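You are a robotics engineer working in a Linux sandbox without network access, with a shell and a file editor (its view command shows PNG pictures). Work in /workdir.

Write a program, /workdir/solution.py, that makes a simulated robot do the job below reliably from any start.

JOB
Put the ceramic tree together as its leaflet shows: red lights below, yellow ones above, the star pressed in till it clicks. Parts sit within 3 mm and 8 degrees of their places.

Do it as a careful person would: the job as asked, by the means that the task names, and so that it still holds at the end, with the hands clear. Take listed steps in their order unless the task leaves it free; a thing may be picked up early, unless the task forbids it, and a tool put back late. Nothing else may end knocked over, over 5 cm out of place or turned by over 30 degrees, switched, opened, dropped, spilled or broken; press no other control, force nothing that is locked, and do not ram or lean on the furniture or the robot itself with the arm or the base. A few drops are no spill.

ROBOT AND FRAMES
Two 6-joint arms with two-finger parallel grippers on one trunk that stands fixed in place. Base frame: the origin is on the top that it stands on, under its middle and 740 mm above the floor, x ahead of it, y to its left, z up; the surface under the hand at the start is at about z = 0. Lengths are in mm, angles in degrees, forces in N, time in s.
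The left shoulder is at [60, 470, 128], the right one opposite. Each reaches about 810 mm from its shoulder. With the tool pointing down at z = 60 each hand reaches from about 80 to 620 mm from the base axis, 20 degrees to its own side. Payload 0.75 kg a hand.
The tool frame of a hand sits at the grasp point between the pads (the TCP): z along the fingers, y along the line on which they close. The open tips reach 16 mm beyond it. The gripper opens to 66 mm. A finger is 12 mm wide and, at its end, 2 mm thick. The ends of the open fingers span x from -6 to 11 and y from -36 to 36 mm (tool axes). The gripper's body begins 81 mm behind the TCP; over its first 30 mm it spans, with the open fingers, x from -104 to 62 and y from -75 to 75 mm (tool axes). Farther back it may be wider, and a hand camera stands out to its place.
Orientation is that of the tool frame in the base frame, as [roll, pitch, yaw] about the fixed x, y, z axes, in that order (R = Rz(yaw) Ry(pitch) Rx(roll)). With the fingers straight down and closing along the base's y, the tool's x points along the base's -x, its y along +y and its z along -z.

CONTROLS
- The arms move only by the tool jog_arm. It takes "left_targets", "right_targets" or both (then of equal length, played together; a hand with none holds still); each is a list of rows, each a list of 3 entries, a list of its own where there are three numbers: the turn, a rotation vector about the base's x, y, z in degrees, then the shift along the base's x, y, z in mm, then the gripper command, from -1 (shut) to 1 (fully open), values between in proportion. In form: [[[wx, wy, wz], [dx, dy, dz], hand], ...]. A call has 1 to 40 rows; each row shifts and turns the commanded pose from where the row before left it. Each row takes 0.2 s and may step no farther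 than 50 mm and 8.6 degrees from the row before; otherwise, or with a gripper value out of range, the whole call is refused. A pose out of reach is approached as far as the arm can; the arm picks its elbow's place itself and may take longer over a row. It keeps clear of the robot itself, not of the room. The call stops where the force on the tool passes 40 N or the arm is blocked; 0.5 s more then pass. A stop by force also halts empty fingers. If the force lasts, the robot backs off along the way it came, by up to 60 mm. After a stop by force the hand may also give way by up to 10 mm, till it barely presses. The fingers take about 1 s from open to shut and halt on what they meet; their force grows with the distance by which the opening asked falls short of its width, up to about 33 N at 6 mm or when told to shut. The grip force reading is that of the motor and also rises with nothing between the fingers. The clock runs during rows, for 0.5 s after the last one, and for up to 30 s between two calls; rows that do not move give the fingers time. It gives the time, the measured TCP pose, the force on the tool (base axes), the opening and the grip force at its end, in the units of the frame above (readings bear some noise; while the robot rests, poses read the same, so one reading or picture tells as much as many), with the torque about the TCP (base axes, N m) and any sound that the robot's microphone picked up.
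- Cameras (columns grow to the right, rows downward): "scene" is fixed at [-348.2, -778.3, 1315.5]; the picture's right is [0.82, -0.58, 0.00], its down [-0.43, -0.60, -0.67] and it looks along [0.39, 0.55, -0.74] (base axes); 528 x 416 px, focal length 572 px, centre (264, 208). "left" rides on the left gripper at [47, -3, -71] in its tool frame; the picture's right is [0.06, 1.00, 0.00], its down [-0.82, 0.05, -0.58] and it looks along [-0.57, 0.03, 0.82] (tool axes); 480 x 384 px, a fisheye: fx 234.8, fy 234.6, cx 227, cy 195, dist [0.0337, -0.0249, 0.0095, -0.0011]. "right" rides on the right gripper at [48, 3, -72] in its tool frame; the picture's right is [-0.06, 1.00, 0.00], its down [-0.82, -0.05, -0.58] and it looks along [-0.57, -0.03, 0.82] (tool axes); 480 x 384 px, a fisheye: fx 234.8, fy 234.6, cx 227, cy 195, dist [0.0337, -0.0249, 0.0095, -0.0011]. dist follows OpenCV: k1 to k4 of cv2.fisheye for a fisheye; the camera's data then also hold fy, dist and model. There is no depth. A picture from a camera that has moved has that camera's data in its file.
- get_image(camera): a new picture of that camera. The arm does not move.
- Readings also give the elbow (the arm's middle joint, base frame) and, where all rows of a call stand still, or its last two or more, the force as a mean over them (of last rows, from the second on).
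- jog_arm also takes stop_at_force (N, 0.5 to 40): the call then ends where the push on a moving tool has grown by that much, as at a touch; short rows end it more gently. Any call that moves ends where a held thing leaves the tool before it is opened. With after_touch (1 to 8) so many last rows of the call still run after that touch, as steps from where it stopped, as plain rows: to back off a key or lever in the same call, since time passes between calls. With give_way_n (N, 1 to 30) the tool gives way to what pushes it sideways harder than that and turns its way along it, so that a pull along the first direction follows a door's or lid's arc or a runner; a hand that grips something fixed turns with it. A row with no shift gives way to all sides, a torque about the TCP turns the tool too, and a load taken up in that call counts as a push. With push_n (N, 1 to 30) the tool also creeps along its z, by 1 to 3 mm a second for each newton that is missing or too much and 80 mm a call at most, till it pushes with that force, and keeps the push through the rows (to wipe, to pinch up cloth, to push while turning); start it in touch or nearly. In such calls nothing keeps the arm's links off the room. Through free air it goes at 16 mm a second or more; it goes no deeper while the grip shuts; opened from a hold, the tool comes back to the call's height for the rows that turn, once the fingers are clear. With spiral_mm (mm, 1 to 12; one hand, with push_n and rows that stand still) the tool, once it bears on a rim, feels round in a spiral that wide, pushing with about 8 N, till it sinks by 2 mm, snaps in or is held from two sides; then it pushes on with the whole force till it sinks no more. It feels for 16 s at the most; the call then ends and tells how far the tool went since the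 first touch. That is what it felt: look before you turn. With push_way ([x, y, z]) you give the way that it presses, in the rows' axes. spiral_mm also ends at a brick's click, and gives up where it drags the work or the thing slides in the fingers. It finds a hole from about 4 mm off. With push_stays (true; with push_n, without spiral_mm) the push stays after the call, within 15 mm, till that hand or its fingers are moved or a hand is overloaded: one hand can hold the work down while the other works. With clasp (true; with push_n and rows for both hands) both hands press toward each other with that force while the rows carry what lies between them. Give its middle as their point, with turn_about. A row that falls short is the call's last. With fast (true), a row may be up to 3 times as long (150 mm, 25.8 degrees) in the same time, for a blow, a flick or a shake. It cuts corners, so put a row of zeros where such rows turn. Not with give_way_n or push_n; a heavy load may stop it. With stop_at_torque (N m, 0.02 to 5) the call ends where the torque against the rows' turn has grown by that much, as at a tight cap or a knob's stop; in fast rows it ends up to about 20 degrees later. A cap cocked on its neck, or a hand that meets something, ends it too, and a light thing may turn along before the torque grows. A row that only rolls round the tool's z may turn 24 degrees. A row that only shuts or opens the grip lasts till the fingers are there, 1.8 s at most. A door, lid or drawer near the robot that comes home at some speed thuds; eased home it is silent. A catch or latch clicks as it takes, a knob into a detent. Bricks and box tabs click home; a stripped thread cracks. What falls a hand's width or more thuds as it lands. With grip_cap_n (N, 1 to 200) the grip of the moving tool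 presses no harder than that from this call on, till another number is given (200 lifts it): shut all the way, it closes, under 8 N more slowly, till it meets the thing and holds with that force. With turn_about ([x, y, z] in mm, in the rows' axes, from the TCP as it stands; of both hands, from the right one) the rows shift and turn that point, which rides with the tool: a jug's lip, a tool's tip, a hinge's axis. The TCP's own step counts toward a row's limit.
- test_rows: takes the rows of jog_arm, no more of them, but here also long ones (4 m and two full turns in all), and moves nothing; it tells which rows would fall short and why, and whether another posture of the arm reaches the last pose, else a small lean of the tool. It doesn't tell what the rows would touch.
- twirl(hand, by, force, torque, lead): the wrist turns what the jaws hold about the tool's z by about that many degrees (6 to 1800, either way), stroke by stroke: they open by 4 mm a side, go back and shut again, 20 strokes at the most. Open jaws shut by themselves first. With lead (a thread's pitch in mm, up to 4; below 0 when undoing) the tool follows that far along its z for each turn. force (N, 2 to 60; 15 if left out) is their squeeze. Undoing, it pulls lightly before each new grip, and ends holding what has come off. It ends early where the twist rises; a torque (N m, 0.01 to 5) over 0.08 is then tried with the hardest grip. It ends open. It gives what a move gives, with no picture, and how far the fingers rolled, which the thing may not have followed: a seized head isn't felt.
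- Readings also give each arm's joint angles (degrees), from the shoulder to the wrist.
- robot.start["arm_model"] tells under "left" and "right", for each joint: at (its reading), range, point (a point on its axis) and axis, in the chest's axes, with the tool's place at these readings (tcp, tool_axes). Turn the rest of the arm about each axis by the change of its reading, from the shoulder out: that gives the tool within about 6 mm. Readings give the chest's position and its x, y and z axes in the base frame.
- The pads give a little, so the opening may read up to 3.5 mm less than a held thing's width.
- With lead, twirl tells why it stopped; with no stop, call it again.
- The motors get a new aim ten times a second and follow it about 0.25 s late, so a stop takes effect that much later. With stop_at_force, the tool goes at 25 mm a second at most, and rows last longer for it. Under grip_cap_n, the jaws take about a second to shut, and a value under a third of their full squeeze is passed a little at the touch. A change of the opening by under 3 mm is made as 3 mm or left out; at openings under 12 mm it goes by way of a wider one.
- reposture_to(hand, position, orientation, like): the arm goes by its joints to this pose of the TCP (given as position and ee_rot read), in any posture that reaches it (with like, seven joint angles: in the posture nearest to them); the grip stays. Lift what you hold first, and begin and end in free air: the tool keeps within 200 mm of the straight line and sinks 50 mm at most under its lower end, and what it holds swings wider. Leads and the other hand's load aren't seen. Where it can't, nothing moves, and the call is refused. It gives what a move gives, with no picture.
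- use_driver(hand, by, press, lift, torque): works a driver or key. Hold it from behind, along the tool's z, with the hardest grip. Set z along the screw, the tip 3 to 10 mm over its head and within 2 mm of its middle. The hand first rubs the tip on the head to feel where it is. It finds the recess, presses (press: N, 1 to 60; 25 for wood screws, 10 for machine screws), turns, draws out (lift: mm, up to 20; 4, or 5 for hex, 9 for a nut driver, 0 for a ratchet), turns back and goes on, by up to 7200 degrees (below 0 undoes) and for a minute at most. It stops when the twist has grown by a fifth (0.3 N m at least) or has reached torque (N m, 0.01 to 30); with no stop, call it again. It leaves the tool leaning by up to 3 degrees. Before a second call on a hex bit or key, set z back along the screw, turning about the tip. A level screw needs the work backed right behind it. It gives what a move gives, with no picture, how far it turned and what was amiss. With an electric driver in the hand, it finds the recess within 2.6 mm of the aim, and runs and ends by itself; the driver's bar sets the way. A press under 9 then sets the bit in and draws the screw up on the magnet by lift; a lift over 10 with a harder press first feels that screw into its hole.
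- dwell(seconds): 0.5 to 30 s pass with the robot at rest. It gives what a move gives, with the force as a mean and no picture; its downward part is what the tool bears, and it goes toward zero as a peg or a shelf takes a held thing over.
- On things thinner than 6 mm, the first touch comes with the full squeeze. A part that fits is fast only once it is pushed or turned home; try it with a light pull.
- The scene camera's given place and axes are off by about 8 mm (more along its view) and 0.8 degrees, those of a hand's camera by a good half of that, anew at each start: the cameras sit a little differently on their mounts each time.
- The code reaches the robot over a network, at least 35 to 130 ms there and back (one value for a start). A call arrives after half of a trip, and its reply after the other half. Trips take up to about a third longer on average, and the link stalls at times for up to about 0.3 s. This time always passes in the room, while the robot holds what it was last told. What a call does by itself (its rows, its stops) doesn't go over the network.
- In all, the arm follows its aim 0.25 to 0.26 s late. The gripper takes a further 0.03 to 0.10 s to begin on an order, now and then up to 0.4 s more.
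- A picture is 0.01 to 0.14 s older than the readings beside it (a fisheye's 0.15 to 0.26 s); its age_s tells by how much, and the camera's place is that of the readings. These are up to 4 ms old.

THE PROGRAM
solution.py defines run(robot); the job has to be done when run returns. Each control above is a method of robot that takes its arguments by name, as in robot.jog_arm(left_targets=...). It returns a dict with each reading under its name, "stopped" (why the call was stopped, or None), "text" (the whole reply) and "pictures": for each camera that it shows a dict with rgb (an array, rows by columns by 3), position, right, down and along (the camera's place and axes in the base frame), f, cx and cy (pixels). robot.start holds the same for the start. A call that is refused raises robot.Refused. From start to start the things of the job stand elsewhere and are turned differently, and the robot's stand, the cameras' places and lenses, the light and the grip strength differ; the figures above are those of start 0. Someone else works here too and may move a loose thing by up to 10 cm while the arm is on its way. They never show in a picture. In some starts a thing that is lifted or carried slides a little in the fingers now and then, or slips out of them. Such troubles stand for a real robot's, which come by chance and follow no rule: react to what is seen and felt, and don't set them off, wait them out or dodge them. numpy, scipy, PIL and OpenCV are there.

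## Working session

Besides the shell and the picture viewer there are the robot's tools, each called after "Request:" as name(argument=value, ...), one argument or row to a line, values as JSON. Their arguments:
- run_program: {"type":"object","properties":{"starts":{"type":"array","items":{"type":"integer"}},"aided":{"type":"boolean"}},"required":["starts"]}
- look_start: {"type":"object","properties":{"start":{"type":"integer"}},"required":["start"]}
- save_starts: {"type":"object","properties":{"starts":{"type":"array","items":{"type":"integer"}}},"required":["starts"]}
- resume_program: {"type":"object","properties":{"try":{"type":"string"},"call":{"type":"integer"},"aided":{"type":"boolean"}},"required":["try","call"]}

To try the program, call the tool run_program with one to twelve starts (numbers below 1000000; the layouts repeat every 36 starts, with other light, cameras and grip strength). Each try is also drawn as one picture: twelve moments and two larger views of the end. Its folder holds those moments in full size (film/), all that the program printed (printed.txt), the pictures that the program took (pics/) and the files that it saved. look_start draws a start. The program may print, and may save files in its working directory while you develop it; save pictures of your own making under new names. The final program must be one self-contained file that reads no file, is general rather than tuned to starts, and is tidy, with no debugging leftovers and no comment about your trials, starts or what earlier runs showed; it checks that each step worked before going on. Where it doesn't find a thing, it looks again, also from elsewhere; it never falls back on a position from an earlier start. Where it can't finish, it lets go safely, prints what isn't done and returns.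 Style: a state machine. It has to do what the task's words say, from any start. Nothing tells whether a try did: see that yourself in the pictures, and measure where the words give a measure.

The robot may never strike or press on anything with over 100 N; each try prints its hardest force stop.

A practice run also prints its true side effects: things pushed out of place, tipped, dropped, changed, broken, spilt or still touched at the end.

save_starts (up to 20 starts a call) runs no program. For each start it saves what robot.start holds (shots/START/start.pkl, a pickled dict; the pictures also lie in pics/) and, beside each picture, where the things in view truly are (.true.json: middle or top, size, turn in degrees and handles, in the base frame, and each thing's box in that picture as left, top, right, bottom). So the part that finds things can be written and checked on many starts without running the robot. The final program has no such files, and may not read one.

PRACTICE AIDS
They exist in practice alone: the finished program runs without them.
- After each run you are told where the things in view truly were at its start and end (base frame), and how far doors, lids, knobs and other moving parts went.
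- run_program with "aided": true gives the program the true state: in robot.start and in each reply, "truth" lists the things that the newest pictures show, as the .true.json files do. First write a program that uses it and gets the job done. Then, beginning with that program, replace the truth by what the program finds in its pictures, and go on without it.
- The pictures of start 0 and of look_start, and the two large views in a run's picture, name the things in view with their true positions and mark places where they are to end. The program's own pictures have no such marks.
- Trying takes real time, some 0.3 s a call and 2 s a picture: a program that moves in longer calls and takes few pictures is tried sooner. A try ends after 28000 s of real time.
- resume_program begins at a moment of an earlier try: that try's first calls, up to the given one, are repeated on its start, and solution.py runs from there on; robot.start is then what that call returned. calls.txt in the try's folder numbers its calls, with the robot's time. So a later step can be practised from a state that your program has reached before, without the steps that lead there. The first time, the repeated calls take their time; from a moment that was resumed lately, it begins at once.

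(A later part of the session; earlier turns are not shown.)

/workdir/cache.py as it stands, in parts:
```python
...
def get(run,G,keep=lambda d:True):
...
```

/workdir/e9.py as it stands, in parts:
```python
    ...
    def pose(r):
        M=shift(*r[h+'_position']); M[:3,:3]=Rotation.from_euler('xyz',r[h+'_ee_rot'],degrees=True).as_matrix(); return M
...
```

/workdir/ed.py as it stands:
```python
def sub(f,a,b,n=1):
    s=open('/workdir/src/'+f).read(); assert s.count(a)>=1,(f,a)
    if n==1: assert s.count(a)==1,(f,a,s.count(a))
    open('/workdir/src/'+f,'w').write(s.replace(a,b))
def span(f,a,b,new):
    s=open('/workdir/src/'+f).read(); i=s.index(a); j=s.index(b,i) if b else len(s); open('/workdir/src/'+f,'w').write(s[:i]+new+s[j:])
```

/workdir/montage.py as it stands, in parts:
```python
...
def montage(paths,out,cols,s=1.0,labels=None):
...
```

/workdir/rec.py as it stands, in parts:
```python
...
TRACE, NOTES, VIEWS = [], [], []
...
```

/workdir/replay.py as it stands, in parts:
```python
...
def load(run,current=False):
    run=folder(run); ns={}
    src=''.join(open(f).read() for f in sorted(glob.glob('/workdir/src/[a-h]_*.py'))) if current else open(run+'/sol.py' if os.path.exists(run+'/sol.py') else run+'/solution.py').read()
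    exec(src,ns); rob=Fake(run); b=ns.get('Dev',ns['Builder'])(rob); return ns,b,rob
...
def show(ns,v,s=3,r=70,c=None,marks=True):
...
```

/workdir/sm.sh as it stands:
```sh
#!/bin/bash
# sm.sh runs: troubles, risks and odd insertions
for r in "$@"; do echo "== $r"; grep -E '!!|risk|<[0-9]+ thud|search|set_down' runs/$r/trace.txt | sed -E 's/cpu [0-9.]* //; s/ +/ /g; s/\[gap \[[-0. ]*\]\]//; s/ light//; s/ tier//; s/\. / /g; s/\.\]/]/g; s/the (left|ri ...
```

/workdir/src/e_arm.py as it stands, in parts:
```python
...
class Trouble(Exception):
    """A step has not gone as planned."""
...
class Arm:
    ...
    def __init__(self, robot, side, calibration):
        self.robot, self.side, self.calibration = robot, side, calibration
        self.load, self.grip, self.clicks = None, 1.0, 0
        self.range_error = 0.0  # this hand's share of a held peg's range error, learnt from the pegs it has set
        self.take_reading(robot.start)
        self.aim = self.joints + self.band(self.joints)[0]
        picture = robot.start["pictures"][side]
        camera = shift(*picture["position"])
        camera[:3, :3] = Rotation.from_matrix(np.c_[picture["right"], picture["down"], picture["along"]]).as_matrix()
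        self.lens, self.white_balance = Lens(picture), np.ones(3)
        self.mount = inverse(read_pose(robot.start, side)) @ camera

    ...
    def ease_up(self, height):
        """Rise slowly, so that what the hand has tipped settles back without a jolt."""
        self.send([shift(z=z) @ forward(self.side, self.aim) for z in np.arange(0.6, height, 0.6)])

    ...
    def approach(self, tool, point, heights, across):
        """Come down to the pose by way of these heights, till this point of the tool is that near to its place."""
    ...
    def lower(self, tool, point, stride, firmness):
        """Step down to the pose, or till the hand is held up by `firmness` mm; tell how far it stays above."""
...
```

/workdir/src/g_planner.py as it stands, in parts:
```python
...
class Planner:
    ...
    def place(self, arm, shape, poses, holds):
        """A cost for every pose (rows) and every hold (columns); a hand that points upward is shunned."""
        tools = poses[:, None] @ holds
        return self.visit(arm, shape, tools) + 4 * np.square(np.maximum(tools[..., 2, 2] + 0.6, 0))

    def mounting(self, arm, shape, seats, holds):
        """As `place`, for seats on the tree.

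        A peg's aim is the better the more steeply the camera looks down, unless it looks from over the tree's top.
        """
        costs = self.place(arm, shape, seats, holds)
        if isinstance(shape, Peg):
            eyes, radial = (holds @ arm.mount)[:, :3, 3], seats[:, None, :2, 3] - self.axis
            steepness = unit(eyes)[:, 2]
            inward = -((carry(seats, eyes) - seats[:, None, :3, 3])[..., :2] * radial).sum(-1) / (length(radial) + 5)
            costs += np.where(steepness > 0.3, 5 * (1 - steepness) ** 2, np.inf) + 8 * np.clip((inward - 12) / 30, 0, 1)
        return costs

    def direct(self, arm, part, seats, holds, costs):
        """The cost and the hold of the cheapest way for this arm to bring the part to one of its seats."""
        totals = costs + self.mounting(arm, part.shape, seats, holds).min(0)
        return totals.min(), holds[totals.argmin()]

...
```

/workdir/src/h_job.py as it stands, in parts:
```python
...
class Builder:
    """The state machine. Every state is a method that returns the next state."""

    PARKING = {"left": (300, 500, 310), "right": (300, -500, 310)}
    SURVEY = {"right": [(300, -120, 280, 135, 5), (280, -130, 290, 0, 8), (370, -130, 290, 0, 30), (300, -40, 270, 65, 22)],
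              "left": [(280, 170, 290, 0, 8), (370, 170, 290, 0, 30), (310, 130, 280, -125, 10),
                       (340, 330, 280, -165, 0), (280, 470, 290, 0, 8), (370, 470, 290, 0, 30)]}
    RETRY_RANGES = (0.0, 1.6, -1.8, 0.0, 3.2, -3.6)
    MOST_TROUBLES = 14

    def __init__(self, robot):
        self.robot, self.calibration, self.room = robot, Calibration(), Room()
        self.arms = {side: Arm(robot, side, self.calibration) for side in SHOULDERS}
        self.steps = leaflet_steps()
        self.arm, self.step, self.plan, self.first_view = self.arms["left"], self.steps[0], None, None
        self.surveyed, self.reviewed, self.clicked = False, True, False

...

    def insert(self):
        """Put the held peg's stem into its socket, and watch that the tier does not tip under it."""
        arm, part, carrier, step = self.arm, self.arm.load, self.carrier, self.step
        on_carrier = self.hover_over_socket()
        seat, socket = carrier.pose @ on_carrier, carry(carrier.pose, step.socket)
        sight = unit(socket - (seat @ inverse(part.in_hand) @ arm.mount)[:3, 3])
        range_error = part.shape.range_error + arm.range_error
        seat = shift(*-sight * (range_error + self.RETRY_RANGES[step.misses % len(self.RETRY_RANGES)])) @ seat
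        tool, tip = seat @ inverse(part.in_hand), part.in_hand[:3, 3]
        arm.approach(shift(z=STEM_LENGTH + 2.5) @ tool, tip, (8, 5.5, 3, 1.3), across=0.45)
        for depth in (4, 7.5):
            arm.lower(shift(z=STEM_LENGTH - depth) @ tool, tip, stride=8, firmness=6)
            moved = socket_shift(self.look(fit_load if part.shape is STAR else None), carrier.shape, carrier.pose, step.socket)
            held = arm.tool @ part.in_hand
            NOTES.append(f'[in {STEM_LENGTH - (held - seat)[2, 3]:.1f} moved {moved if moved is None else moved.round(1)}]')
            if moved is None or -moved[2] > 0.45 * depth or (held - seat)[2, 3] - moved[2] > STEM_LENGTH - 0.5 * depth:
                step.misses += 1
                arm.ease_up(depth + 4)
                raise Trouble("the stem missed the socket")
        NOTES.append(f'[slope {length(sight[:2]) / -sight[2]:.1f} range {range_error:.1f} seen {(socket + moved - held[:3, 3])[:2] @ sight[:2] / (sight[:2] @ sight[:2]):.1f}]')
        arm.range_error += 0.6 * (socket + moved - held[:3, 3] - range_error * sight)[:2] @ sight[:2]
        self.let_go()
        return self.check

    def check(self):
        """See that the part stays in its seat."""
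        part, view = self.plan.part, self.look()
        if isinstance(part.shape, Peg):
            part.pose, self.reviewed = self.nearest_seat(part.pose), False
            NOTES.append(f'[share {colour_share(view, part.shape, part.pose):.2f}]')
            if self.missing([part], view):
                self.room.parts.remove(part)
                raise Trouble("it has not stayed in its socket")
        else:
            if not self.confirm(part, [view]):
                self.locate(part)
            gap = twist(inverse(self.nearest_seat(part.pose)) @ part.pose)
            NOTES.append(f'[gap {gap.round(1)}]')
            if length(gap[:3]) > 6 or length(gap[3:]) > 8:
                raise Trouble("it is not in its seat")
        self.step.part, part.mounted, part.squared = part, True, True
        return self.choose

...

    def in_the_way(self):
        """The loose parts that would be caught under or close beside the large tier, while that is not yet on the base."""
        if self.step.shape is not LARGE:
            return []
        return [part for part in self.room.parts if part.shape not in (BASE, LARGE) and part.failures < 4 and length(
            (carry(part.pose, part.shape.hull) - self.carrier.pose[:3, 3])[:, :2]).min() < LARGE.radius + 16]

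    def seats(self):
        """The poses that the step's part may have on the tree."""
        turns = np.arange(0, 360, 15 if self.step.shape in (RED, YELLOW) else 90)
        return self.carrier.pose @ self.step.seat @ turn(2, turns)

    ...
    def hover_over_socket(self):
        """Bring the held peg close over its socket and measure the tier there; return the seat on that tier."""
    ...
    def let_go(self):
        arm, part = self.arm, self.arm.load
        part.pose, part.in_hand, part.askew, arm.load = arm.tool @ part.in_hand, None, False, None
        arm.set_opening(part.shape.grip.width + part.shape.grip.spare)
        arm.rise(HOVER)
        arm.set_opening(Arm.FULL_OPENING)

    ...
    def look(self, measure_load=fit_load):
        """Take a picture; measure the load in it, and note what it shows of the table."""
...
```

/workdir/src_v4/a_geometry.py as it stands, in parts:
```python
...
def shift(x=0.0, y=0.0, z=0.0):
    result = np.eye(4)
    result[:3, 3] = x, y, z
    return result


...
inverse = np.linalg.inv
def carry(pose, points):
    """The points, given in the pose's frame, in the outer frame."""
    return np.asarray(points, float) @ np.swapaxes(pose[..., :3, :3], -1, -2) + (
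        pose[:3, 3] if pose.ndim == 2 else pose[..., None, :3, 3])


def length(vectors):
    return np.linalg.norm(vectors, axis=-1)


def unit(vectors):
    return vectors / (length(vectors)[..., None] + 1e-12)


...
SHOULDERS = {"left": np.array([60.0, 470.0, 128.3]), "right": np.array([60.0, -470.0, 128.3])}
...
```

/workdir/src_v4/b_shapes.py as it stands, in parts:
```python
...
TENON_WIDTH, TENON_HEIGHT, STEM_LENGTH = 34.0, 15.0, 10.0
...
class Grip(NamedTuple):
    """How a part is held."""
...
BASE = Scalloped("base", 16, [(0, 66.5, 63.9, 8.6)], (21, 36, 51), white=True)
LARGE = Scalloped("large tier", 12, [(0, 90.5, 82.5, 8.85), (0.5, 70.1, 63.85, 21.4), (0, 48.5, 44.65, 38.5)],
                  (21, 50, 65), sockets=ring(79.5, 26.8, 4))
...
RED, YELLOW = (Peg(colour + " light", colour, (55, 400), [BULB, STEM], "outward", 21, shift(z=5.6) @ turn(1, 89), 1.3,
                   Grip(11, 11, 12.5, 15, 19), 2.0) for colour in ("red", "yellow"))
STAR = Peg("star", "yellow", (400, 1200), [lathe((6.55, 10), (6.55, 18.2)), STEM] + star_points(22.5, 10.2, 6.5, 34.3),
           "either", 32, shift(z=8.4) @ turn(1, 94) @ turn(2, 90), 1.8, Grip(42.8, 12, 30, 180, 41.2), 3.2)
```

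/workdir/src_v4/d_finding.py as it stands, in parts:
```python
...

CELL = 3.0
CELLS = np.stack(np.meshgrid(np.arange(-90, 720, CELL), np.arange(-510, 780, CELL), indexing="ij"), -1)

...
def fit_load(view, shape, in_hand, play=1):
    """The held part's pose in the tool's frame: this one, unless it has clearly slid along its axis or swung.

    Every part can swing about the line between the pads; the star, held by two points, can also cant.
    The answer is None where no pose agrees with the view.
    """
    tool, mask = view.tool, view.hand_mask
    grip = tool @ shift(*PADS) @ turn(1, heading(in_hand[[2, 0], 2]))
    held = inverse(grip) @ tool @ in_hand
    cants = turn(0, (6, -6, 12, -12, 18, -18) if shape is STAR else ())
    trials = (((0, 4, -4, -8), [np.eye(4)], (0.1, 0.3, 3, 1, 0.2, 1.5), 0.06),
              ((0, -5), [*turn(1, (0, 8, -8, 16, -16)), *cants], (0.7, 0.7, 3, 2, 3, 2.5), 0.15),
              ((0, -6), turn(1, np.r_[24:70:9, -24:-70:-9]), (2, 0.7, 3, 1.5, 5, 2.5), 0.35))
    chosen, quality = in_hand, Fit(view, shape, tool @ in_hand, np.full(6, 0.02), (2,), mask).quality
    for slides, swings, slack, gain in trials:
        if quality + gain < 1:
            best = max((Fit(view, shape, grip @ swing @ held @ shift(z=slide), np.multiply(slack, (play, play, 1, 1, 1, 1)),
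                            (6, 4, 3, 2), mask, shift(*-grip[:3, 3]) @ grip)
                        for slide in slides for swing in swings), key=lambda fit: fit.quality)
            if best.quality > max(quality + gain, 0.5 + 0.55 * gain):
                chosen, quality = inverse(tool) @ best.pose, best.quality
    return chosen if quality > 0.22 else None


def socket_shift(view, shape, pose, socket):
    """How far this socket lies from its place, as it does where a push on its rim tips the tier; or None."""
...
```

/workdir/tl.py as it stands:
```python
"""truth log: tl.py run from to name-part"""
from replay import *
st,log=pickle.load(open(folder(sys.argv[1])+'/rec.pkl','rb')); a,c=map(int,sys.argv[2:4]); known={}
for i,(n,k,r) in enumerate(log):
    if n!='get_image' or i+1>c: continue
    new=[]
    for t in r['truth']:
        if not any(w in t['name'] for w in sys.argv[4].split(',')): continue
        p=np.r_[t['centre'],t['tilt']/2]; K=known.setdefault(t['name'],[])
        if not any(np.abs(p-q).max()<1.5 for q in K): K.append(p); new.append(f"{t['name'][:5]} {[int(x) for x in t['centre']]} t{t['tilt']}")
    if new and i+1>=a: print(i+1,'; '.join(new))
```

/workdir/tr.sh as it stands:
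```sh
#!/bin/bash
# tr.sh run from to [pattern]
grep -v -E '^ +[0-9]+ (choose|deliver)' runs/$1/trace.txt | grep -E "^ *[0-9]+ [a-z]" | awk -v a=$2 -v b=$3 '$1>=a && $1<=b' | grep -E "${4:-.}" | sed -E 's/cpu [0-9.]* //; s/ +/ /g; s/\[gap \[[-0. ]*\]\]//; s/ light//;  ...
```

```bash
cd /workdir && export OMP_NUM_THREADS=1 OPENBLAS_NUM_THREADS=1; python3 - <<'E'
from ed import *
span('h_job.py','    def insert(self):','    def check(self):','''    def insert(self):
        """Put the held peg's stem into its socket; watch that it sinks in and that the tier does not tip under it."""
        arm, part, carrier, step = self.arm, self.arm.load, self.carrier, self.step
        on_carrier = self.hover_over_socket()
        tool, tip = carrier.pose @ on_carrier @ shift(z=STEM_LENGTH) @ inverse(part.in_hand), part.in_hand[:3, 3]
        mouth = carry(tool, tip)
        sight = unit(mouth - carry(tool, arm.mount[:3, 3]))[:2]
        allowance = self.ALLOWANCES[step.misses % len(self.ALLOWANCES)]
        tool = shift(*-allowance * unit(sight) - part.shape.range_error * sight) @ tool
        arm.approach(shift(z=3.7) @ tool, tip, (8, 5.5, 3, 1.3), across=0.45)
        for depth, least_depth, most_tipping in ((2.6, 0.7, 1.8), (6.2, 3.3, 3.4)):
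            arm.lower(shift(z=-depth) @ tool, tip, stride=8, firmness=6)
            view = self.look(fit_load if part.shape is STAR else None)
            moved = socket_shift(view, carrier.shape, carrier.pose, step.socket)
            sunk = (mouth - carry(arm.tool, part.in_hand[:3, 3]))[2]
            NOTES.append(f'[in {sunk:.1f} moved {moved if moved is None else moved.round(1)}]')
            if moved is None or -moved[2] > most_tipping or sunk + min(moved[2], 0) < least_depth:
                step.misses += 1
                arm.ease_up(depth + 5.5)
                raise Trouble("the stem missed the socket")
        NOTES.append(f'[slope {length(sight) / np.sqrt(1 - sight @ sight):.1f} range {(mouth - carry(tool, tip))[:2] @ unit(sight):.1f} seen {(mouth + moved - carry(arm.tool, part.in_hand[:3, 3]))[:2] @ unit(sight):.1f}]')
        self.let_go()
        return self.check

''')
sub('h_job.py','''    RETRY_RANGES = (0.0, 1.6, -1.8, 0.0, 3.2, -3.6)
''','''    ALLOWANCES = (0.65, 0.65, -0.2, 1.5, 0.65, -1.0, 2.3)  # how far short of a socket a peg is aimed, try by try
''')
sub('e_arm.py','''        self.range_error = 0.0  # this hand's share of a held peg's range error, learnt from the pegs it has set
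''','')
sub('b_shapes.py','Grip(11, 11, 12.5, 15, 19), 2.0)','Grip(11, 11, 12.5, 15, 19), 1.0)')
sub('b_shapes.py','Grip(42.8, 12, 30, 180, 41.2), 3.2)','Grip(42.8, 12, 30, 180, 41.2), 2.3)')
span('g_planner.py','''        A peg's aim is the better''','    def direct(self','''        A peg is aimed best where the camera has the socket well in view and looks down on it at a slant:
        neither along the peg nor from over the tree's top.
        """
        costs = self.place(arm, shape, seats, holds)
        if isinstance(shape, Peg):
            cameras, radial = holds @ arm.mount, seats[:, None, :2, 3] - self.axis
            eyes, steepness = cameras[:, :3, 3], unit(cameras[:, :3, 3])[:, 2]
            in_view = (steepness > 0.3) & (unit(carry(inverse(cameras), [(0, 0, -25)]))[:, 0, 2] > 0.84)
            inward = -((carry(seats, eyes) - seats[:, None, :3, 3])[..., :2] * radial).sum(-1) / (length(radial) + 5)
            costs += np.where(in_view, 4 * (1 - steepness) ** 2 + 3 * (steepness > END_ON), np.inf)
            costs += 8 * np.clip((inward - 12) / 30, 0, 1)
        return costs

''')
sub('d_finding.py','''    The answer is None where no pose agrees with the view.
    """
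    tool, mask = view.tool, view.hand_mask
''','''    A light that is seen end on tells nothing. The answer is None where no pose agrees with the view.
    """
    if shape in (RED, YELLOW) and unit(carry(inverse(in_hand), view.arm.mount[:3, 3]))[2] > END_ON:
        return in_hand
    tool, mask = view.tool, view.hand_mask
''')
sub('d_finding.py','(0.7, 0.7, 3, 2, 3, 2.5), 0.15)','(0.7, 0.7, 3, 2, 3, 2.5), 0.15 if shape is STAR else 0.22)')
sub('d_finding.py','''CELL = 3.0
''','''END_ON = np.cos(np.radians(19))  # a line of sight that is steeper than this runs along a peg
CELL = 3.0
''')
E
./mk.sh; (python3 plan36.py $(seq 0 17) > tmp/p1.txt &  python3 plan36.py $(seq 18 35) > tmp/p2.txt; wait); cat tmp/p1.txt tmp/p2.txt
```

```text
0 [yell0/6] l0 r0 r0 r20 r40 m30 y30 y12 y30 y30/6 s0 sR15
1 l0 rR30 r30 r0 r30 m12 y30 y30 y12 yR40 s0 sR15
2 l0 r0 r30 r30 - m0 y12/6 y30 y30 y30 s0 s30
3 [redl0/6] [redl0/6] [yell0/6] l0 rR30 r30 r0 rR30 mR30 yR40 y30 y30 y30 s0 sR30
4 l0 r30 r30 r30 r30 m12 y30 y0 y40 yR40/6 s0 sR30
5 [yell0/6] l0 rR30 r0 r30 - mR30 y12 y30 y30 yR30 s0 sR30
6 l0 r0 r0 r0 r12 m0 y30 y20/6 y30 - s0 [stal50/8] s30
7 l0 rR30 r30 r0 [redr0/10] r0 m30 y12 y30 y30 y30 s0 [stal15/8] s30
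8 [smal0/6] [medl20/7] l0 r0 r20 r40 r30 m0 y0/6 y30 y30 y12/8 s0 sR30
9 [yell0/7] [star0/12] l0 rR30 r0 r0 r12 mR40 y0/6 y30 y30 - s0 sR30
10 [redl0/6] [smal0/6] [redl12/6] l0 rR30 r0 r30 r0 m30 y12/6 y30 y30 yR30 s0 sR30
11 l0 r30 r0 r30 r30 m0 y20/6 y30 y12 y40 s0 [star0/7] s30
12 l0 r0 r30 r30 r0 m12 y20/6 y30 y40 y40 s0 s15
13 [smal0/6] l0 r0 r30 r30 r0 m20 y0 y40 y30 [yelr0/9] y30 s0 s30
14 l0 rR30 r0 r30 r30/6 mR12 yR30 y30 y20 y30 s0 [star15/9] s30
15 l0 r30 r12/7 r30 r30 m12 y30 y40 y12 y30 s0 s30
16 [yell0/6] l0 rR30 r30 r30 r12 m0 y12 y30 y12 - s0 sR30
17 l0 r30 - - - m0 y0 y30 y30/6 - s0 [stal0/7] s30
18 l0 r0 r0 r30 - m0 y30 y30 y30 - s0 s30
19 l0 r20 [redr0/9] r30 [redr0/8] r0 - m20 y30 y30 y40 [yelr0/12] y0/6 s0 s30
20 [redl0/6] l12 r30 r30 r30 r30 m0 y30 y30 y12 - s0 s30
21 l0 rR30 r30 r30 r12 m12 y30 y30 y30 yR30 s0 sR30/16
22 [smal0/6] [redl0/6] l0 r0 r0 r12 r30 mR40 y30 yR30 y20/9 - s0 s15
23 l0 r0 r0 r40 r0 m40 y12 y30 y30 yR30 s0 s40
24 l0 rR30 r30 r30 r40 m30 y20 y30 y30 - s0 s30
25 [yell0/6] l0 rR30 r30 r30 r0 m0 y20/6 y30 y30 y30 s0 s30
26 l0 rR0 r0 r0 rR30 mR30 y0/6 y30 y30 y30 s0 s15
27 l0 r12 rR30 r0 [redr0/9] r30 mR30 yR20 y30 y30 y30 s0 sR0/8
28 l0 r30 r30 rR30 [redr0/9] r30 m12 y30 y30 y0/6 y30 s0 sR15
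29 l12 r30 r30 r30 r0 m12 y30 y30 y20/6 y30 s0 [star0/7] s30
30 l0 rR30 r30 r30 r0 m12 yR30 y30 y30 y30 s0 s30
31 l0 r30 r0 r0 r30 m0 y0/6 y30 y30 y30 s0 s15
32 [redl0/6] l0 r30 r30 rR30 rR30 m20 y30 y30 y30 y30 s0 s30
33 [redl0/6] l0 r30 r20 rR40 r40/14 m12 y30 y30 y20/8 - s0 sR15
34 l0 r0 r12 [redr12/8] r0 - mR40 yR30 y30 y30 yR30 s0 sR30
35 [redl0/6] l0 rR30 r0 r30 rR30 mR40 yR40 y30 y40 yR30 s0 s30/6
```

```bash
cd /workdir && export OMP_NUM_THREADS=1 OPENBLAS_NUM_THREADS=1; python3 - <<'E'
from ed import *
span('h_job.py','    def in_the_way(self):','    def seats(self):','''    def in_the_way(self):
        """The loose parts that the large tier, once it is on the base, would cover or hem in against a shoulder."""
        def caught(part):
            gap = length((carry(part.pose, part.shape.hull) - self.carrier.pose[:3, 3])[:, :2]).min() - LARGE.radius
            return gap < (25 if min(length((part.middle - at)[:2]) for at in SHOULDERS.values()) < 190 else 8)

        others = [part for part in self.room.parts if part.shape not in (BASE, LARGE) and part.failures < 4]
        return list(filter(caught, others)) if self.step.shape is LARGE else []

''')
E
./mk.sh; python3 plan36.py 20 3
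```

```text
20 [redl0/6] l12 r30 r30 r30 r30 m0 y30 y30 y12 - s0 s30
3 [yell0/7] l0 rR30 r30 r0/7 rR30 mR30 yR40 y30 y30 y30 s0 sR30
```

Request:
run_program(
  starts=[20,6,8,12,19,28],
  aided=true,
)

```text
start 20: the program ran to its end; ended at 1122 s after 575 calls; force stops 0; side effects: none; picture: runs/026_start20/film.png
truly, at the start (base frame, mm): tree base middle [296.0, 383.0, 26.0], turned 105.0 degrees; large tree tier middle [183.0, 657.0, 33.0], turned 33.0 degrees; red peg light middle [411.0, 324.0, 19.0], turned 115.0 degrees; red peg light middle [111.0, 252.0, 19.0], turned 35.0 degrees; red peg light middle [186.0, 394.0, 19.0], turned 44.0 degrees; red peg light middle [275.0, -43.0, 19.0], turned -106.0 degrees; medium tree tier middle [404.0, 159.0, 31.0], turned -20.0 degrees; yellow peg light middle [468.0, 440.0, 19.0], turned -50.0 degrees; yellow peg light middle [202.0, 255.0, 19.0], turned 52.0 degrees; yellow peg light middle [384.0, 38.0, 19.0], turned 15.0 degrees; small tree tier middle [433.0, 528.0, 30.0], turned -72.0 degrees; star middle [319.0, -17.0, 6.0], turned 126.0 degrees; clock back middle [315.0, -380.0, 28.0], turned -90.0 degrees; clock dial middle [395.0, -615.0, 7.0], turned -115.0 degrees; clock leaflet middle [624.0, -410.0, 133.0], turned -90.0 degrees; tree leaflet middle [624.0, 330.0, 133.0], turned -90.0 degrees
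truly, at the end (base frame, mm): large tree tier middle [296.0, 383.0, 69.0], turned 15.0 degrees; red peg light middle [220.0, 363.0, 72.0], turned 11.0 degrees; red peg light middle [276.0, 459.0, 72.0], turned -57.0 degrees; red peg light middle [373.0, 403.0, 72.0], turned 18.0 degrees; medium tree tier middle [297.0, 383.0, 117.0], turned 14.0 degrees; yellow peg light middle [323.0, 428.0, 122.0], turned 139.0 degrees; yellow peg light middle [269.0, 337.0, 122.0], turned 143.0 degrees; yellow peg light middle [251.0, 410.0, 122.0], turned 57.0 degrees; small tree tier middle [296.0, 382.0, 162.0], turned -76.0 degrees; star middle [296.0, 382.0, 211.0], turned 103.0 degrees; clock back middle [315.0, -380.0, 28.0], turned -90.0 degrees; clock dial middle [395.0, -615.0, 7.0], turned -115.0 degrees; clock leaflet middle [624.0, -410.0, 133.0], turned -90.0 degrees; tree leaflet middle [624.0, 330.0, 133.0], turned -90.0 degrees
The tree is put together.

start 6: the program ran to its end; ended at 786 s after 488 calls; force stops 0; side effects: none; picture: runs/026_start6/film.png
truly, at the start (base frame, mm): tree base middle [270.0, 264.0, 26.0], turned 175.0 degrees; large tree tier middle [280.0, 537.0, 33.0], turned -79.0 degrees; red peg light middle [336.0, 138.0, 19.0], turned 106.0 degrees; red peg light middle [155.0, 146.0, 19.0], turned -142.0 degrees; red peg light middle [324.0, 15.0, 19.0], turned -110.0 degrees; red peg light middle [457.0, 16.0, 19.0], turned 152.0 degrees; medium tree tier middle [434.0, 115.0, 31.0], turned -102.0 degrees; yellow peg light middle [104.0, 115.0, 19.0], turned -98.0 degrees; yellow peg light middle [129.0, 315.0, 19.0], turned -142.0 degrees; yellow peg light middle [336.0, -67.0, 19.0], turned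 69.0 degrees; small tree tier middle [450.0, 400.0, 30.0], turned 85.0 degrees; star middle [30.0, 99.0, 6.0], turned 116.0 degrees; clock back middle [315.0, -480.0, 28.0], turned -90.0 degrees; clock leaflet middle [624.0, -510.0, 133.0], turned -90.0 degrees; short teal ray middle [376.0, -230.0, 14.0], turned 90.0 degrees; short teal ray middle [470.0, -230.0, 14.0], turned 92.0 degrees
truly, at the end (base frame, mm): large tree tier middle [271.0, 264.0, 69.0], turned -95.0 degrees; red peg light middle [193.0, 271.0, 72.0], turned 121.0 degrees; red peg light middle [264.0, 185.0, 72.0], turned -56.0 degrees; medium tree tier middle [272.0, 264.0, 117.0], turned -96.0 degrees; yellow peg light middle [238.0, 304.0, 122.0], turned 107.0 degrees; small tree tier middle [272.0, 263.0, 162.0], turned 85.0 degrees; star middle [272.0, 263.0, 211.0], turned -5.0 degrees; clock back middle [315.0, -480.0, 28.0], turned -90.0 degrees; clock dial middle [395.0, -715.0, 7.0], turned -115.0 degrees; clock leaflet middle [624.0, -510.0, 133.0], turned -90.0 degrees; short teal ray middle [282.0, -230.0, 14.0], turned 88.0 degrees; short teal ray middle [376.0, -230.0, 14.0], turned 90.0 degrees; long brown ray middle [329.0, -216.0, 14.0], turned 90.0 degrees; long brown ray middle [235.0, -216.0, 14.0], turned 88.0 degrees; ray rest middle [350.0, -225.0, 5.0], turned -90.0 degrees; long brown ray middle [423.0, -216.0, 14.0], turned 92.0 degrees
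The tree is put together.

start 8: the program ran to its end; ended at 873 s after 516 calls; force stops 0; side effects: none; picture: runs/026_start8/film.png
truly, at the start (base frame, mm): tree base middle [380.0, 145.0, 26.0], turned -86.0 degrees; large tree tier middle [396.0, 434.0, 33.0], turned -166.0 degrees; red peg light middle [542.0, 137.0, 19.0], turned -81.0 degrees; red peg light middle [218.0, -112.0, 19.0], turned -124.0 degrees; red peg light middle [181.0, -36.0, 19.0], turned 132.0 degrees; red peg light middle [387.0, -154.0, 19.0], turned 86.0 degrees; medium tree tier middle [431.0, -17.0, 31.0], turned 178.0 degrees; yellow peg light middle [213.0, 191.0, 19.0], turned 15.0 degrees; yellow peg light middle [221.0, -191.0, 19.0], turned 65.0 degrees; yellow peg light middle [212.0, 105.0, 19.0], turned -166.0 degrees; yellow peg light middle [502.0, 87.0, 19.0], turned -26.0 degrees; small tree tier middle [507.0, 225.0, 30.0], turned -99.0 degrees; star middle [483.0, -156.0, 6.0], turned 3.0 degrees; peg block middle [290.0, -75.0, 8.0], turned -90.0 degrees; long brown ray middle [379.0, -316.0, 14.0], turned 90.0 degrees; long brown ray middle [286.0, -316.0, 14.0], turned 88.0 degrees
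truly, at the end (base frame, mm): tree base middle [380.0, 145.0, 26.0], turned -86.0 degrees; large tree tier middle [381.0, 144.0, 69.0], turned 94.0 degrees; red peg light middle [460.0, 150.0, 72.0], turned 140.0 degrees; red peg light middle [386.0, 66.0, 72.0], turned 177.0 degrees; red peg light middle [375.0, 223.0, 72.0], turned 51.0 degrees; medium tree tier middle [381.0, 144.0, 117.0], turned -176.0 degrees; yellow peg light middle [415.0, 184.0, 122.0], turned -16.0 degrees; yellow peg light middle [340.0, 179.0, 122.0], turned 165.0 degrees; yellow peg light middle [421.0, 109.0, 122.0], turned -109.0 degrees; small tree tier middle [380.0, 143.0, 162.0], turned 4.0 degrees; star middle [380.0, 143.0, 211.0], turned -176.0 degrees; clock back middle [366.0, -580.0, 28.0], turned -90.0 degrees; short teal ray middle [332.0, -330.0, 14.0], turned 88.0 degrees; long brown ray middle [286.0, -316.0, 14.0], turned 88.0 degrees; long brown ray middle [379.0, -316.0, 14.0], turned 90.0 degrees; short teal ray middle [426.0, -330.0, 14.0], turned 90.0 degrees
The tree is put together.

start 12: the program ran to its end; ended at 948 s after 545 calls; force stops 0; side effects: none; picture: runs/026_start12/film.png
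truly, at the start (base frame, mm): tree base middle [320.0, 245.0, 26.0], turned -89.0 degrees; large tree tier middle [236.0, 443.0, 33.0], turned 5.0 degrees; red peg light middle [171.0, 187.0, 19.0], turned -95.0 degrees; red peg light middle [470.0, 248.0, 19.0], turned 174.0 degrees; red peg light middle [260.0, 142.0, 19.0], turned 143.0 degrees; red peg light middle [463.0, -65.0, 19.0], turned 152.0 degrees; medium tree tier middle [466.0, 71.0, 31.0], turned -104.0 degrees; yellow peg light middle [464.0, 203.0, 19.0], turned 24.0 degrees; yellow peg light middle [146.0, 99.0, 19.0], turned -1.0 degrees; yellow peg light middle [338.0, -170.0, 19.0], turned -178.0 degrees; yellow peg light middle [385.0, -132.0, 19.0], turned -162.0 degrees; small tree tier middle [457.0, 319.0, 30.0], turned 77.0 degrees; star middle [152.0, 2.0, 6.0], turned 127.0 degrees; clock back middle [365.0, -530.0, 28.0], turned -90.0 degrees; short teal ray middle [426.0, -280.0, 14.0], turned 90.0 degrees; short teal ray middle [332.0, -280.0, 14.0], turned 88.0 degrees
truly, at the end (base frame, mm): tree base middle [320.0, 245.0, 26.0], turned -89.0 degrees; large tree tier middle [321.0, 244.0, 69.0], turned -88.0 degrees; red peg light middle [323.0, 166.0, 72.0], turned 27.0 degrees; red peg light middle [400.0, 247.0, 72.0], turned -81.0 degrees; red peg light middle [241.0, 242.0, 72.0], turned 83.0 degrees; red peg light middle [318.0, 323.0, 72.0], turned 84.0 degrees; medium tree tier middle [321.0, 244.0, 117.0], turned -178.0 degrees; yellow peg light middle [282.0, 280.0, 122.0], turned 166.0 degrees; yellow peg light middle [360.0, 208.0, 122.0], turned 0.0 degrees; yellow peg light middle [285.0, 205.0, 122.0], turned -52.0 degrees; small tree tier middle [320.0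, 243.0, 162.0], turned 92.0 degrees; star middle [320.0, 243.0, 211.0], turned 2.0 degrees; clock back middle [365.0, -530.0, 28.0], turned -90.0 degrees; short teal ray middle [332.0, -280.0, 14.0], turned 88.0 degrees; long brown ray middle [285.0, -266.0, 14.0], turned 88.0 degrees; long brown ray middle [379.0, -266.0, 14.0], turned 90.0 degrees
large tier: it has swung in the fingers
star: it has swung in the fingers
The tree is put together.

start 19: the program ran to its end; ended at 1102 s after 604 calls; force stops 0; side effects: none; picture: runs/026_start19/film.png
truly, at the start (base frame, mm): tree base middle [439.0, 193.0, 26.0], turned 4.0 degrees; large tree tier middle [358.0, 445.0, 33.0], turned 122.0 degrees; red peg light middle [494.0, -234.0, 19.0], turned -62.0 degrees; red peg light middle [176.0, -141.0, 19.0], turned -121.0 degrees; red peg light middle [333.0, -276.0, 19.0], turned -24.0 degrees; medium tree tier middle [428.0, -24.0, 31.0], turned -90.0 degrees; yellow peg light middle [154.0, 0.0, 19.0], turned -108.0 degrees; yellow peg light middle [184.0, -182.0, 19.0], turned -131.0 degrees; yellow peg light middle [451.0, -169.0, 19.0], turned 150.0 degrees; yellow peg light middle [550.0, -30.0, 19.0], turned -75.0 degrees; small tree tier middle [232.0, 226.0, 30.0], turned -93.0 degrees; star middle [283.0, 42.0, 6.0], turned 150.0 degrees; peg block middle [285.0, -111.0, 8.0], turned -89.0 degrees; long brown ray middle [379.0, -366.0, 14.0], turned 90.0 degrees; long brown ray middle [285.0, -366.0, 14.0], turned 88.0 degrees; short teal ray middle [332.0, -380.0, 14.0], turned 88.0 degrees
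truly, at the end (base frame, mm): tree base middle [439.0, 193.0, 26.0], turned 4.0 degrees; large tree tier middle [439.0, 193.0, 69.0], turned 93.0 degrees; red peg light middle [360.0, 188.0, 72.0], turned 133.0 degrees; red peg light middle [518.0, 198.0, 72.0], turned 96.0 degrees; red peg light middle [434.0, 272.0, 72.0], turned -131.0 degrees; red peg light middle [443.0, 114.0, 72.0], turned 133.0 degrees; medium tree tier middle [439.0, 193.0, 117.0], turned -87.0 degrees; yellow peg light middle [399.0, 229.0, 122.0], turned 58.0 degrees; yellow peg light middle [474.0, 232.0, 122.0], turned 171.0 degrees; yellow peg light middle [403.0, 154.0, 122.0], turned 5.0 degrees; yellow peg light middle [478.0, 158.0, 122.0], turned -153.0 degrees; small tree tier middle [438.0, 193.0, 162.0], turned -87.0 degrees; star middle [438.0, 193.0, 211.0], turned 94.0 degrees; short teal ray middle [332.0, -380.0, 14.0], turned 88.0 degrees; long brown ray middle [285.0, -366.0, 14.0], turned 88.0 degrees; clock back middle [365.0, -630.0, 28.0], turned -90.0 degrees
The tree is put together.

start 28: the program ran to its end; ended at 1313 s after 627 calls; force stops 0; side effects: none; picture: runs/026_start28/film.png
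truly, at the start (base frame, mm): tree base middle [319.0, 193.0, 26.0], turned 103.0 degrees; large tree tier middle [395.0, 459.0, 33.0], turned -86.0 degrees; red peg light middle [229.0, -104.0, 19.0], turned -20.0 degrees; red peg light middle [361.0, -160.0, 19.0], turned 14.0 degrees; red peg light middle [366.0, -218.0, 19.0], turned 67.0 degrees; red peg light middle [445.0, -21.0, 19.0], turned -57.0 degrees; medium tree tier middle [486.0, 80.0, 31.0], turned 80.0 degrees; yellow peg light middle [106.0, -73.0, 19.0], turned 69.0 degrees; yellow peg light middle [197.0, 233.0, 19.0], turned -40.0 degrees; yellow peg light middle [281.0, 54.0, 19.0], turned 83.0 degrees; yellow peg light middle [503.0, -24.0, 19.0], turned -134.0 degrees; small tree tier middle [471.0, 292.0, 30.0], turned 59.0 degrees; star middle [386.0, -34.0, 6.0], turned -14.0 degrees; peg block middle [290.0, -75.0, 8.0], turned -90.0 degrees; long brown ray middle [286.0, -316.0, 14.0], turned 88.0 degrees; long brown ray middle [379.0, -316.0, 14.0], turned 90.0 degrees
truly, at the end (base frame, mm): tree base middle [319.0, 193.0, 26.0], turned 103.0 degrees; large tree tier middle [319.0, 192.0, 69.0], turned -167.0 degrees; red peg light middle [301.0, 269.0, 72.0], turned 11.0 degrees; red peg light middle [242.0, 175.0, 72.0], turned -145.0 degrees; red peg light middle [337.0, 115.0, 72.0], turned -10.0 degrees; medium tree tier middle [323.0, 198.0, 122.0], turned -168.0 degrees; yellow peg light middle [296.0, 155.0, 140.0], turned -53.0 degrees; yellow peg light middle [368.0, 170.0, 127.0], turned 142.0 degrees; yellow peg light middle [140.0, -37.0, 19.0], turned 136.0 degrees; yellow peg light middle [112.0, 129.0, 19.0], turned -87.0 degrees; small tree tier middle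 [471.0, 292.0, 30.0], turned 59.0 degrees; star middle [386.0, -34.0, 6.0], turned -14.0 degrees; clock back middle [366.0, -580.0, 28.0], turned -90.0 degrees; short teal ray middle [332.0, -330.0, 14.0], turned 88.0 degrees; long brown ray middle [286.0, -316.0, 14.0], turned 88.0 degrees; long brown ray middle [379.0, -316.0, 14.0], turned 90.0 degrees
yellow light: the stem missed the socket
yellow light: the stem missed the socket
yellow light: the stem missed the socket
yellow light: cannot make out the medium tier
yellow light: cannot make out the medium tier
yellow light: cannot make out the medium tier
yellow light: cannot make out the medium tier
yellow light: cannot make out the medium tier
yellow light: cannot make out the medium tier
yellow light: cannot make out the medium tier
yellow light: cannot make out the medium tier
yellow light: cannot make out the medium tier
yellow light: cannot make out the medium tier
yellow light: cannot make out the medium tier
yellow light: cannot make out the medium tier
Not done: yellow light not in place, yellow light not in place, small tier not in place, star not in place, star not pressed in.
```

```bash
cd /workdir && export OMP_NUM_THREADS=1 OPENBLAS_NUM_THREADS=1; ./sm.sh 026_start{20,6,8,12,19}; ./tr.sh 026_start28 330 520 'insert|stack|check|recover' | head -14; python3 tl.py 026_start28 330 500 medium,yellow
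```

```text
== 026_start20
 60 set_down large left cost 6.3 at [148 -36 73] 
1.1:1.4/0.4 1.2:1.4/0.9 1.1:1.4/0.5 0.4:1.1/1.9 1.2:1.4/1.2 1.1:1.4/1.6 0.8:1.3/1.9 1.1:1.4/1.2 0.5:1.6/1.6 
== 026_start6
1.2:1.4/0.9 0.4:1.0/1.6 0.4:1.0/0.8 0.6:1.2/0.7 1.1:1.4/1.0 1.1:1.4/1.7 0.8:1.3/1.0 1.2:1.4/1.0 0.5:1.6/2.2 
== 026_start8
 187 grasp red left cost 4.8 at [541 135 67] [risk 12]
 369 grasp yellow left cost 9.8 at [503 83 73] [risk 15]
 392 insert yellow left cost 9.8 at [421 108 179] [risk 13] [in 2.5 moved [-0.4 -0.1 0.1]] [in 6.6 moved [-0.5 -0.2 0.2]] [slope 0.6 range 1.2 seen 1.1]
0.4:1.0/1.4 0.6:1.2/1.2 1.4:1.5/1.3 0.6:1.1/0.9 1.0:1.4/1.0 1.0:1.4/1.5 1.1:1.4/1.8 0.6:1.2/1.1 0.7:2.0/2.2 
== 026_start12
 45 grasp large left cost 0.0 at [242 442 111] !! it has swung in the fingers
 385 set_down yellow right cost 13.5 at [ 126 -101 75] 
 493 insert star left cost 0.7 at [312 242 276] !! it has swung in the fingers
1.2:1.4/0.7 0.7:1.2/0.5 1.1:1.4/0.9 1.1:1.4/1.5 1.2:1.4/1.7 0.6:1.1/1.7 1.1:1.4/1.9 0.9:1.3/0.7 0.5:1.7/1.9 
== 026_start19
 169 set_down red right cost 9.6 at [111 88 71] 
 390 set_down yellow right cost 9.6 at [145 80 68] 
 460 set_down yellow right cost 13.0 at [143 77 68] 
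0.4:1.0/1.4 1.0:1.4/1.5 1.5:1.5/1.7 1.6:1.5/1.7 1.0:1.4/2.0 1.1:1.4/1.8 1.0:1.4/1.4 0.4:1.0/1.1 0.8:2.1/2.7 
 358 insert yellow left cost 2.8 at [349. 247. 142.] [in 2.2 moved [ 1.8 2.1 -4.7]] !! the stem missed the socket
 359 recover yellow left cost 2.8 at [349. 246. 172.] 
 377 insert yellow left cost 2.8 at [350. 245. 143.] [in 2.7 moved [ 2.6 3.1 -5.5]] !! the stem missed the socket
 378 recover yellow left cost 2.8 at [349. 246. 172.] 
 396 insert yellow left cost 2.8 at [345. 248. 139.] [in 2.7 moved [ 4.2 3. -6.6]] !! the stem missed the socket
 397 recover yellow left cost 2.8 at [345. 247. 169.] 
 412 insert yellow left cost 2.8 at [501. 290. 287.] !! cannot make out the medium
 413 recover yellow left cost 2.8 at [501. 290. 300.] 
 427 insert yellow left cost 2.8 at [450. 334. 309.] !! cannot make out the medium
 428 recover yellow left cost 2.8 at [450. 334. 309.] 
 442 insert yellow left cost 2.8 at [192. 204. 340.] !! cannot make out the medium
 443 recover yellow left cost 2.8 at [192. 204. 341.] 
 458 insert yellow left cost 2.8 at [396. 248. 359.] !! cannot make out the medium
 459 recover yellow left cost 2.8 at [396. 248. 359.] 
342 yello [504, -24, 61] t0
344 yello [345, 235, 178] t1
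347 yello [345, 235, 144] t2
357 mediu [322, 197, 121] t10; yello [294, 153, 136] t10; yello [367, 169, 126] t10; yello [348, 236, 128] t2
361 yello [345, 235, 175] t2
376 yello [296, 153, 137] t12; yello [346, 237, 127] t3
380 yello [346, 233, 173] t3
383 yello [347, 233, 144] t3
395 mediu [323, 198, 122] t14; yello [296, 155, 140] t14; yello [368, 170, 126] t14; yello [350, 235, 127] t2
399 yello [342, 236, 176] t2
401 yello [318, 291, 201] t16
403 yello [253, 72, 212] t31
406 yello [223, 294, 231] t1
409 yello [177, 106, 250] t1
412 yello [498, 277, 276] t1
415 yello [343, 238, 178] t2
425 yello [176, 108, 254] t1
427 yello [450, 327, 297] t31
434 yello [253, 74, 215] t31
437 yello [223, 295, 234] t1
440 yello [176, 106, 255] t1
442 yello [198, 200, 333] t1
448 yello [317, 290, 206] t16
453 yello [223, 296, 237] t2
456 yello [176, 106, 258] t1
458 yello [394, 238, 351] t16
463 yello [316, 291, 209] t16
465 yello [252, 74, 217] t31
473 yello [281, 338, 315] t17
476 yello [342, 238, 176] t3
488 yello [537, 294, 263] t17
495 yello [251, 74, 215] t32
```

```bash
cd /workdir && export OMP_NUM_THREADS=1 OPENBLAS_NUM_THREADS=1; python3 d1.py 026_start{20,6,8,12,19,28}; python3 - <<'E'
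import pickle,numpy as np
np.set_printoptions(precision=1,suppress=True,linewidth=200)
for d in pickle.load(open('tmp/ins.pkl','rb')):
    if d['run']=='026_start28' and not d['ok']: print(d['hover'],d['call'],round(d['slope'],2),'radial',d['radial'],' '.join(str(p[:3]) for p in d['path'][2:]),'moved',d['moved'])
E
python3 - <<'E'
from cache import *
G={'NOTES':[]}; exec(''.join(open(f).read() for f in sorted(glob.glob('src/[a-h]_*.py'))),G)
V=list(get('026_start28',G,lambda d:d['call'] in (342,347,357,364,376,383)))
montage([show(G,v,3,70,(227,170)) for v in V],'tmp/a.png',3,1,[str(v.call) for v in V])
for v in V: print(v.call,G['twist'](v.before).round(1),G['twist'](v.in_hand).round(1))
E
```

```text
203
347 357 1.18 radial [-1.   0.1  0. ] [-1.1  0.2  6.8] [-1.5 -0.8  4.6] [-1.6 -0.2  3.5] [-2.2  0.6  0. ] [-2.2  1.4 -0.6] [-3.2  1.2 -2.1] [-3.2  1.2 -2.2] moved [-2.6  0.8 -4.7]
364 376 1.18 radial [-1.  -0.1  0. ] [-0.8  0.9  7. ] [-0.8  0.2  4.3] [-0.4 -0.1  3.7] [-0.5 -0.2  3.5] [-1.5 -0.2  3.1] [-3.9 -0.1 -1. ] [-4.  -0.1 -1.3] [-4.4  0.2 -2.6] [-4.4  0.3 -2.7] moved [-4.1  0.1 -5.5]
383 395 1.23 radial [-0.8  0.6  0. ] [-0.9 -0.1  6.6] [-0.7 -0.3  4.9] [-0.3  0.3  4.2] [-0.7  2.1 -0.4] [-0.8  2.3 -0.9] [-1.   3.  -1.6] [-0.9  3.2 -1.8] [-0.7  4.2 -2.6] [-0.9  4.1 -2.7] moved [-2.5  4.5 -6.6]
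342 [  12.6    0.    27.2  -76.2 -132.6   20.3] [  11.8   -0.4   28.3  -75.4 -133.5   19.3]
347 [  11.4   -0.    27.5  -75.1 -134.    20.2] [  11.4   -0.    27.5  -75.1 -134.    20.2]
357 [  11.4   -0.    27.5  -75.1 -134.    20.2] [  11.4   -0.    27.5  -75.1 -134.    20.2]
364 [  11.2   -0.    27.5  -75.1 -134.2   20.1] [  11.2   -0.    27.5  -75.1 -134.2   20.1]
376 [  11.2   -0.    27.5  -75.1 -134.2   20.1] [  11.2   -0.    27.5  -75.1 -134.2   20.1]
383 [  11.1   -0.3   27.7  -74.8 -134.4   19.1] [  10.7   -0.4   27.   -75.  -133.9   18. ]
```

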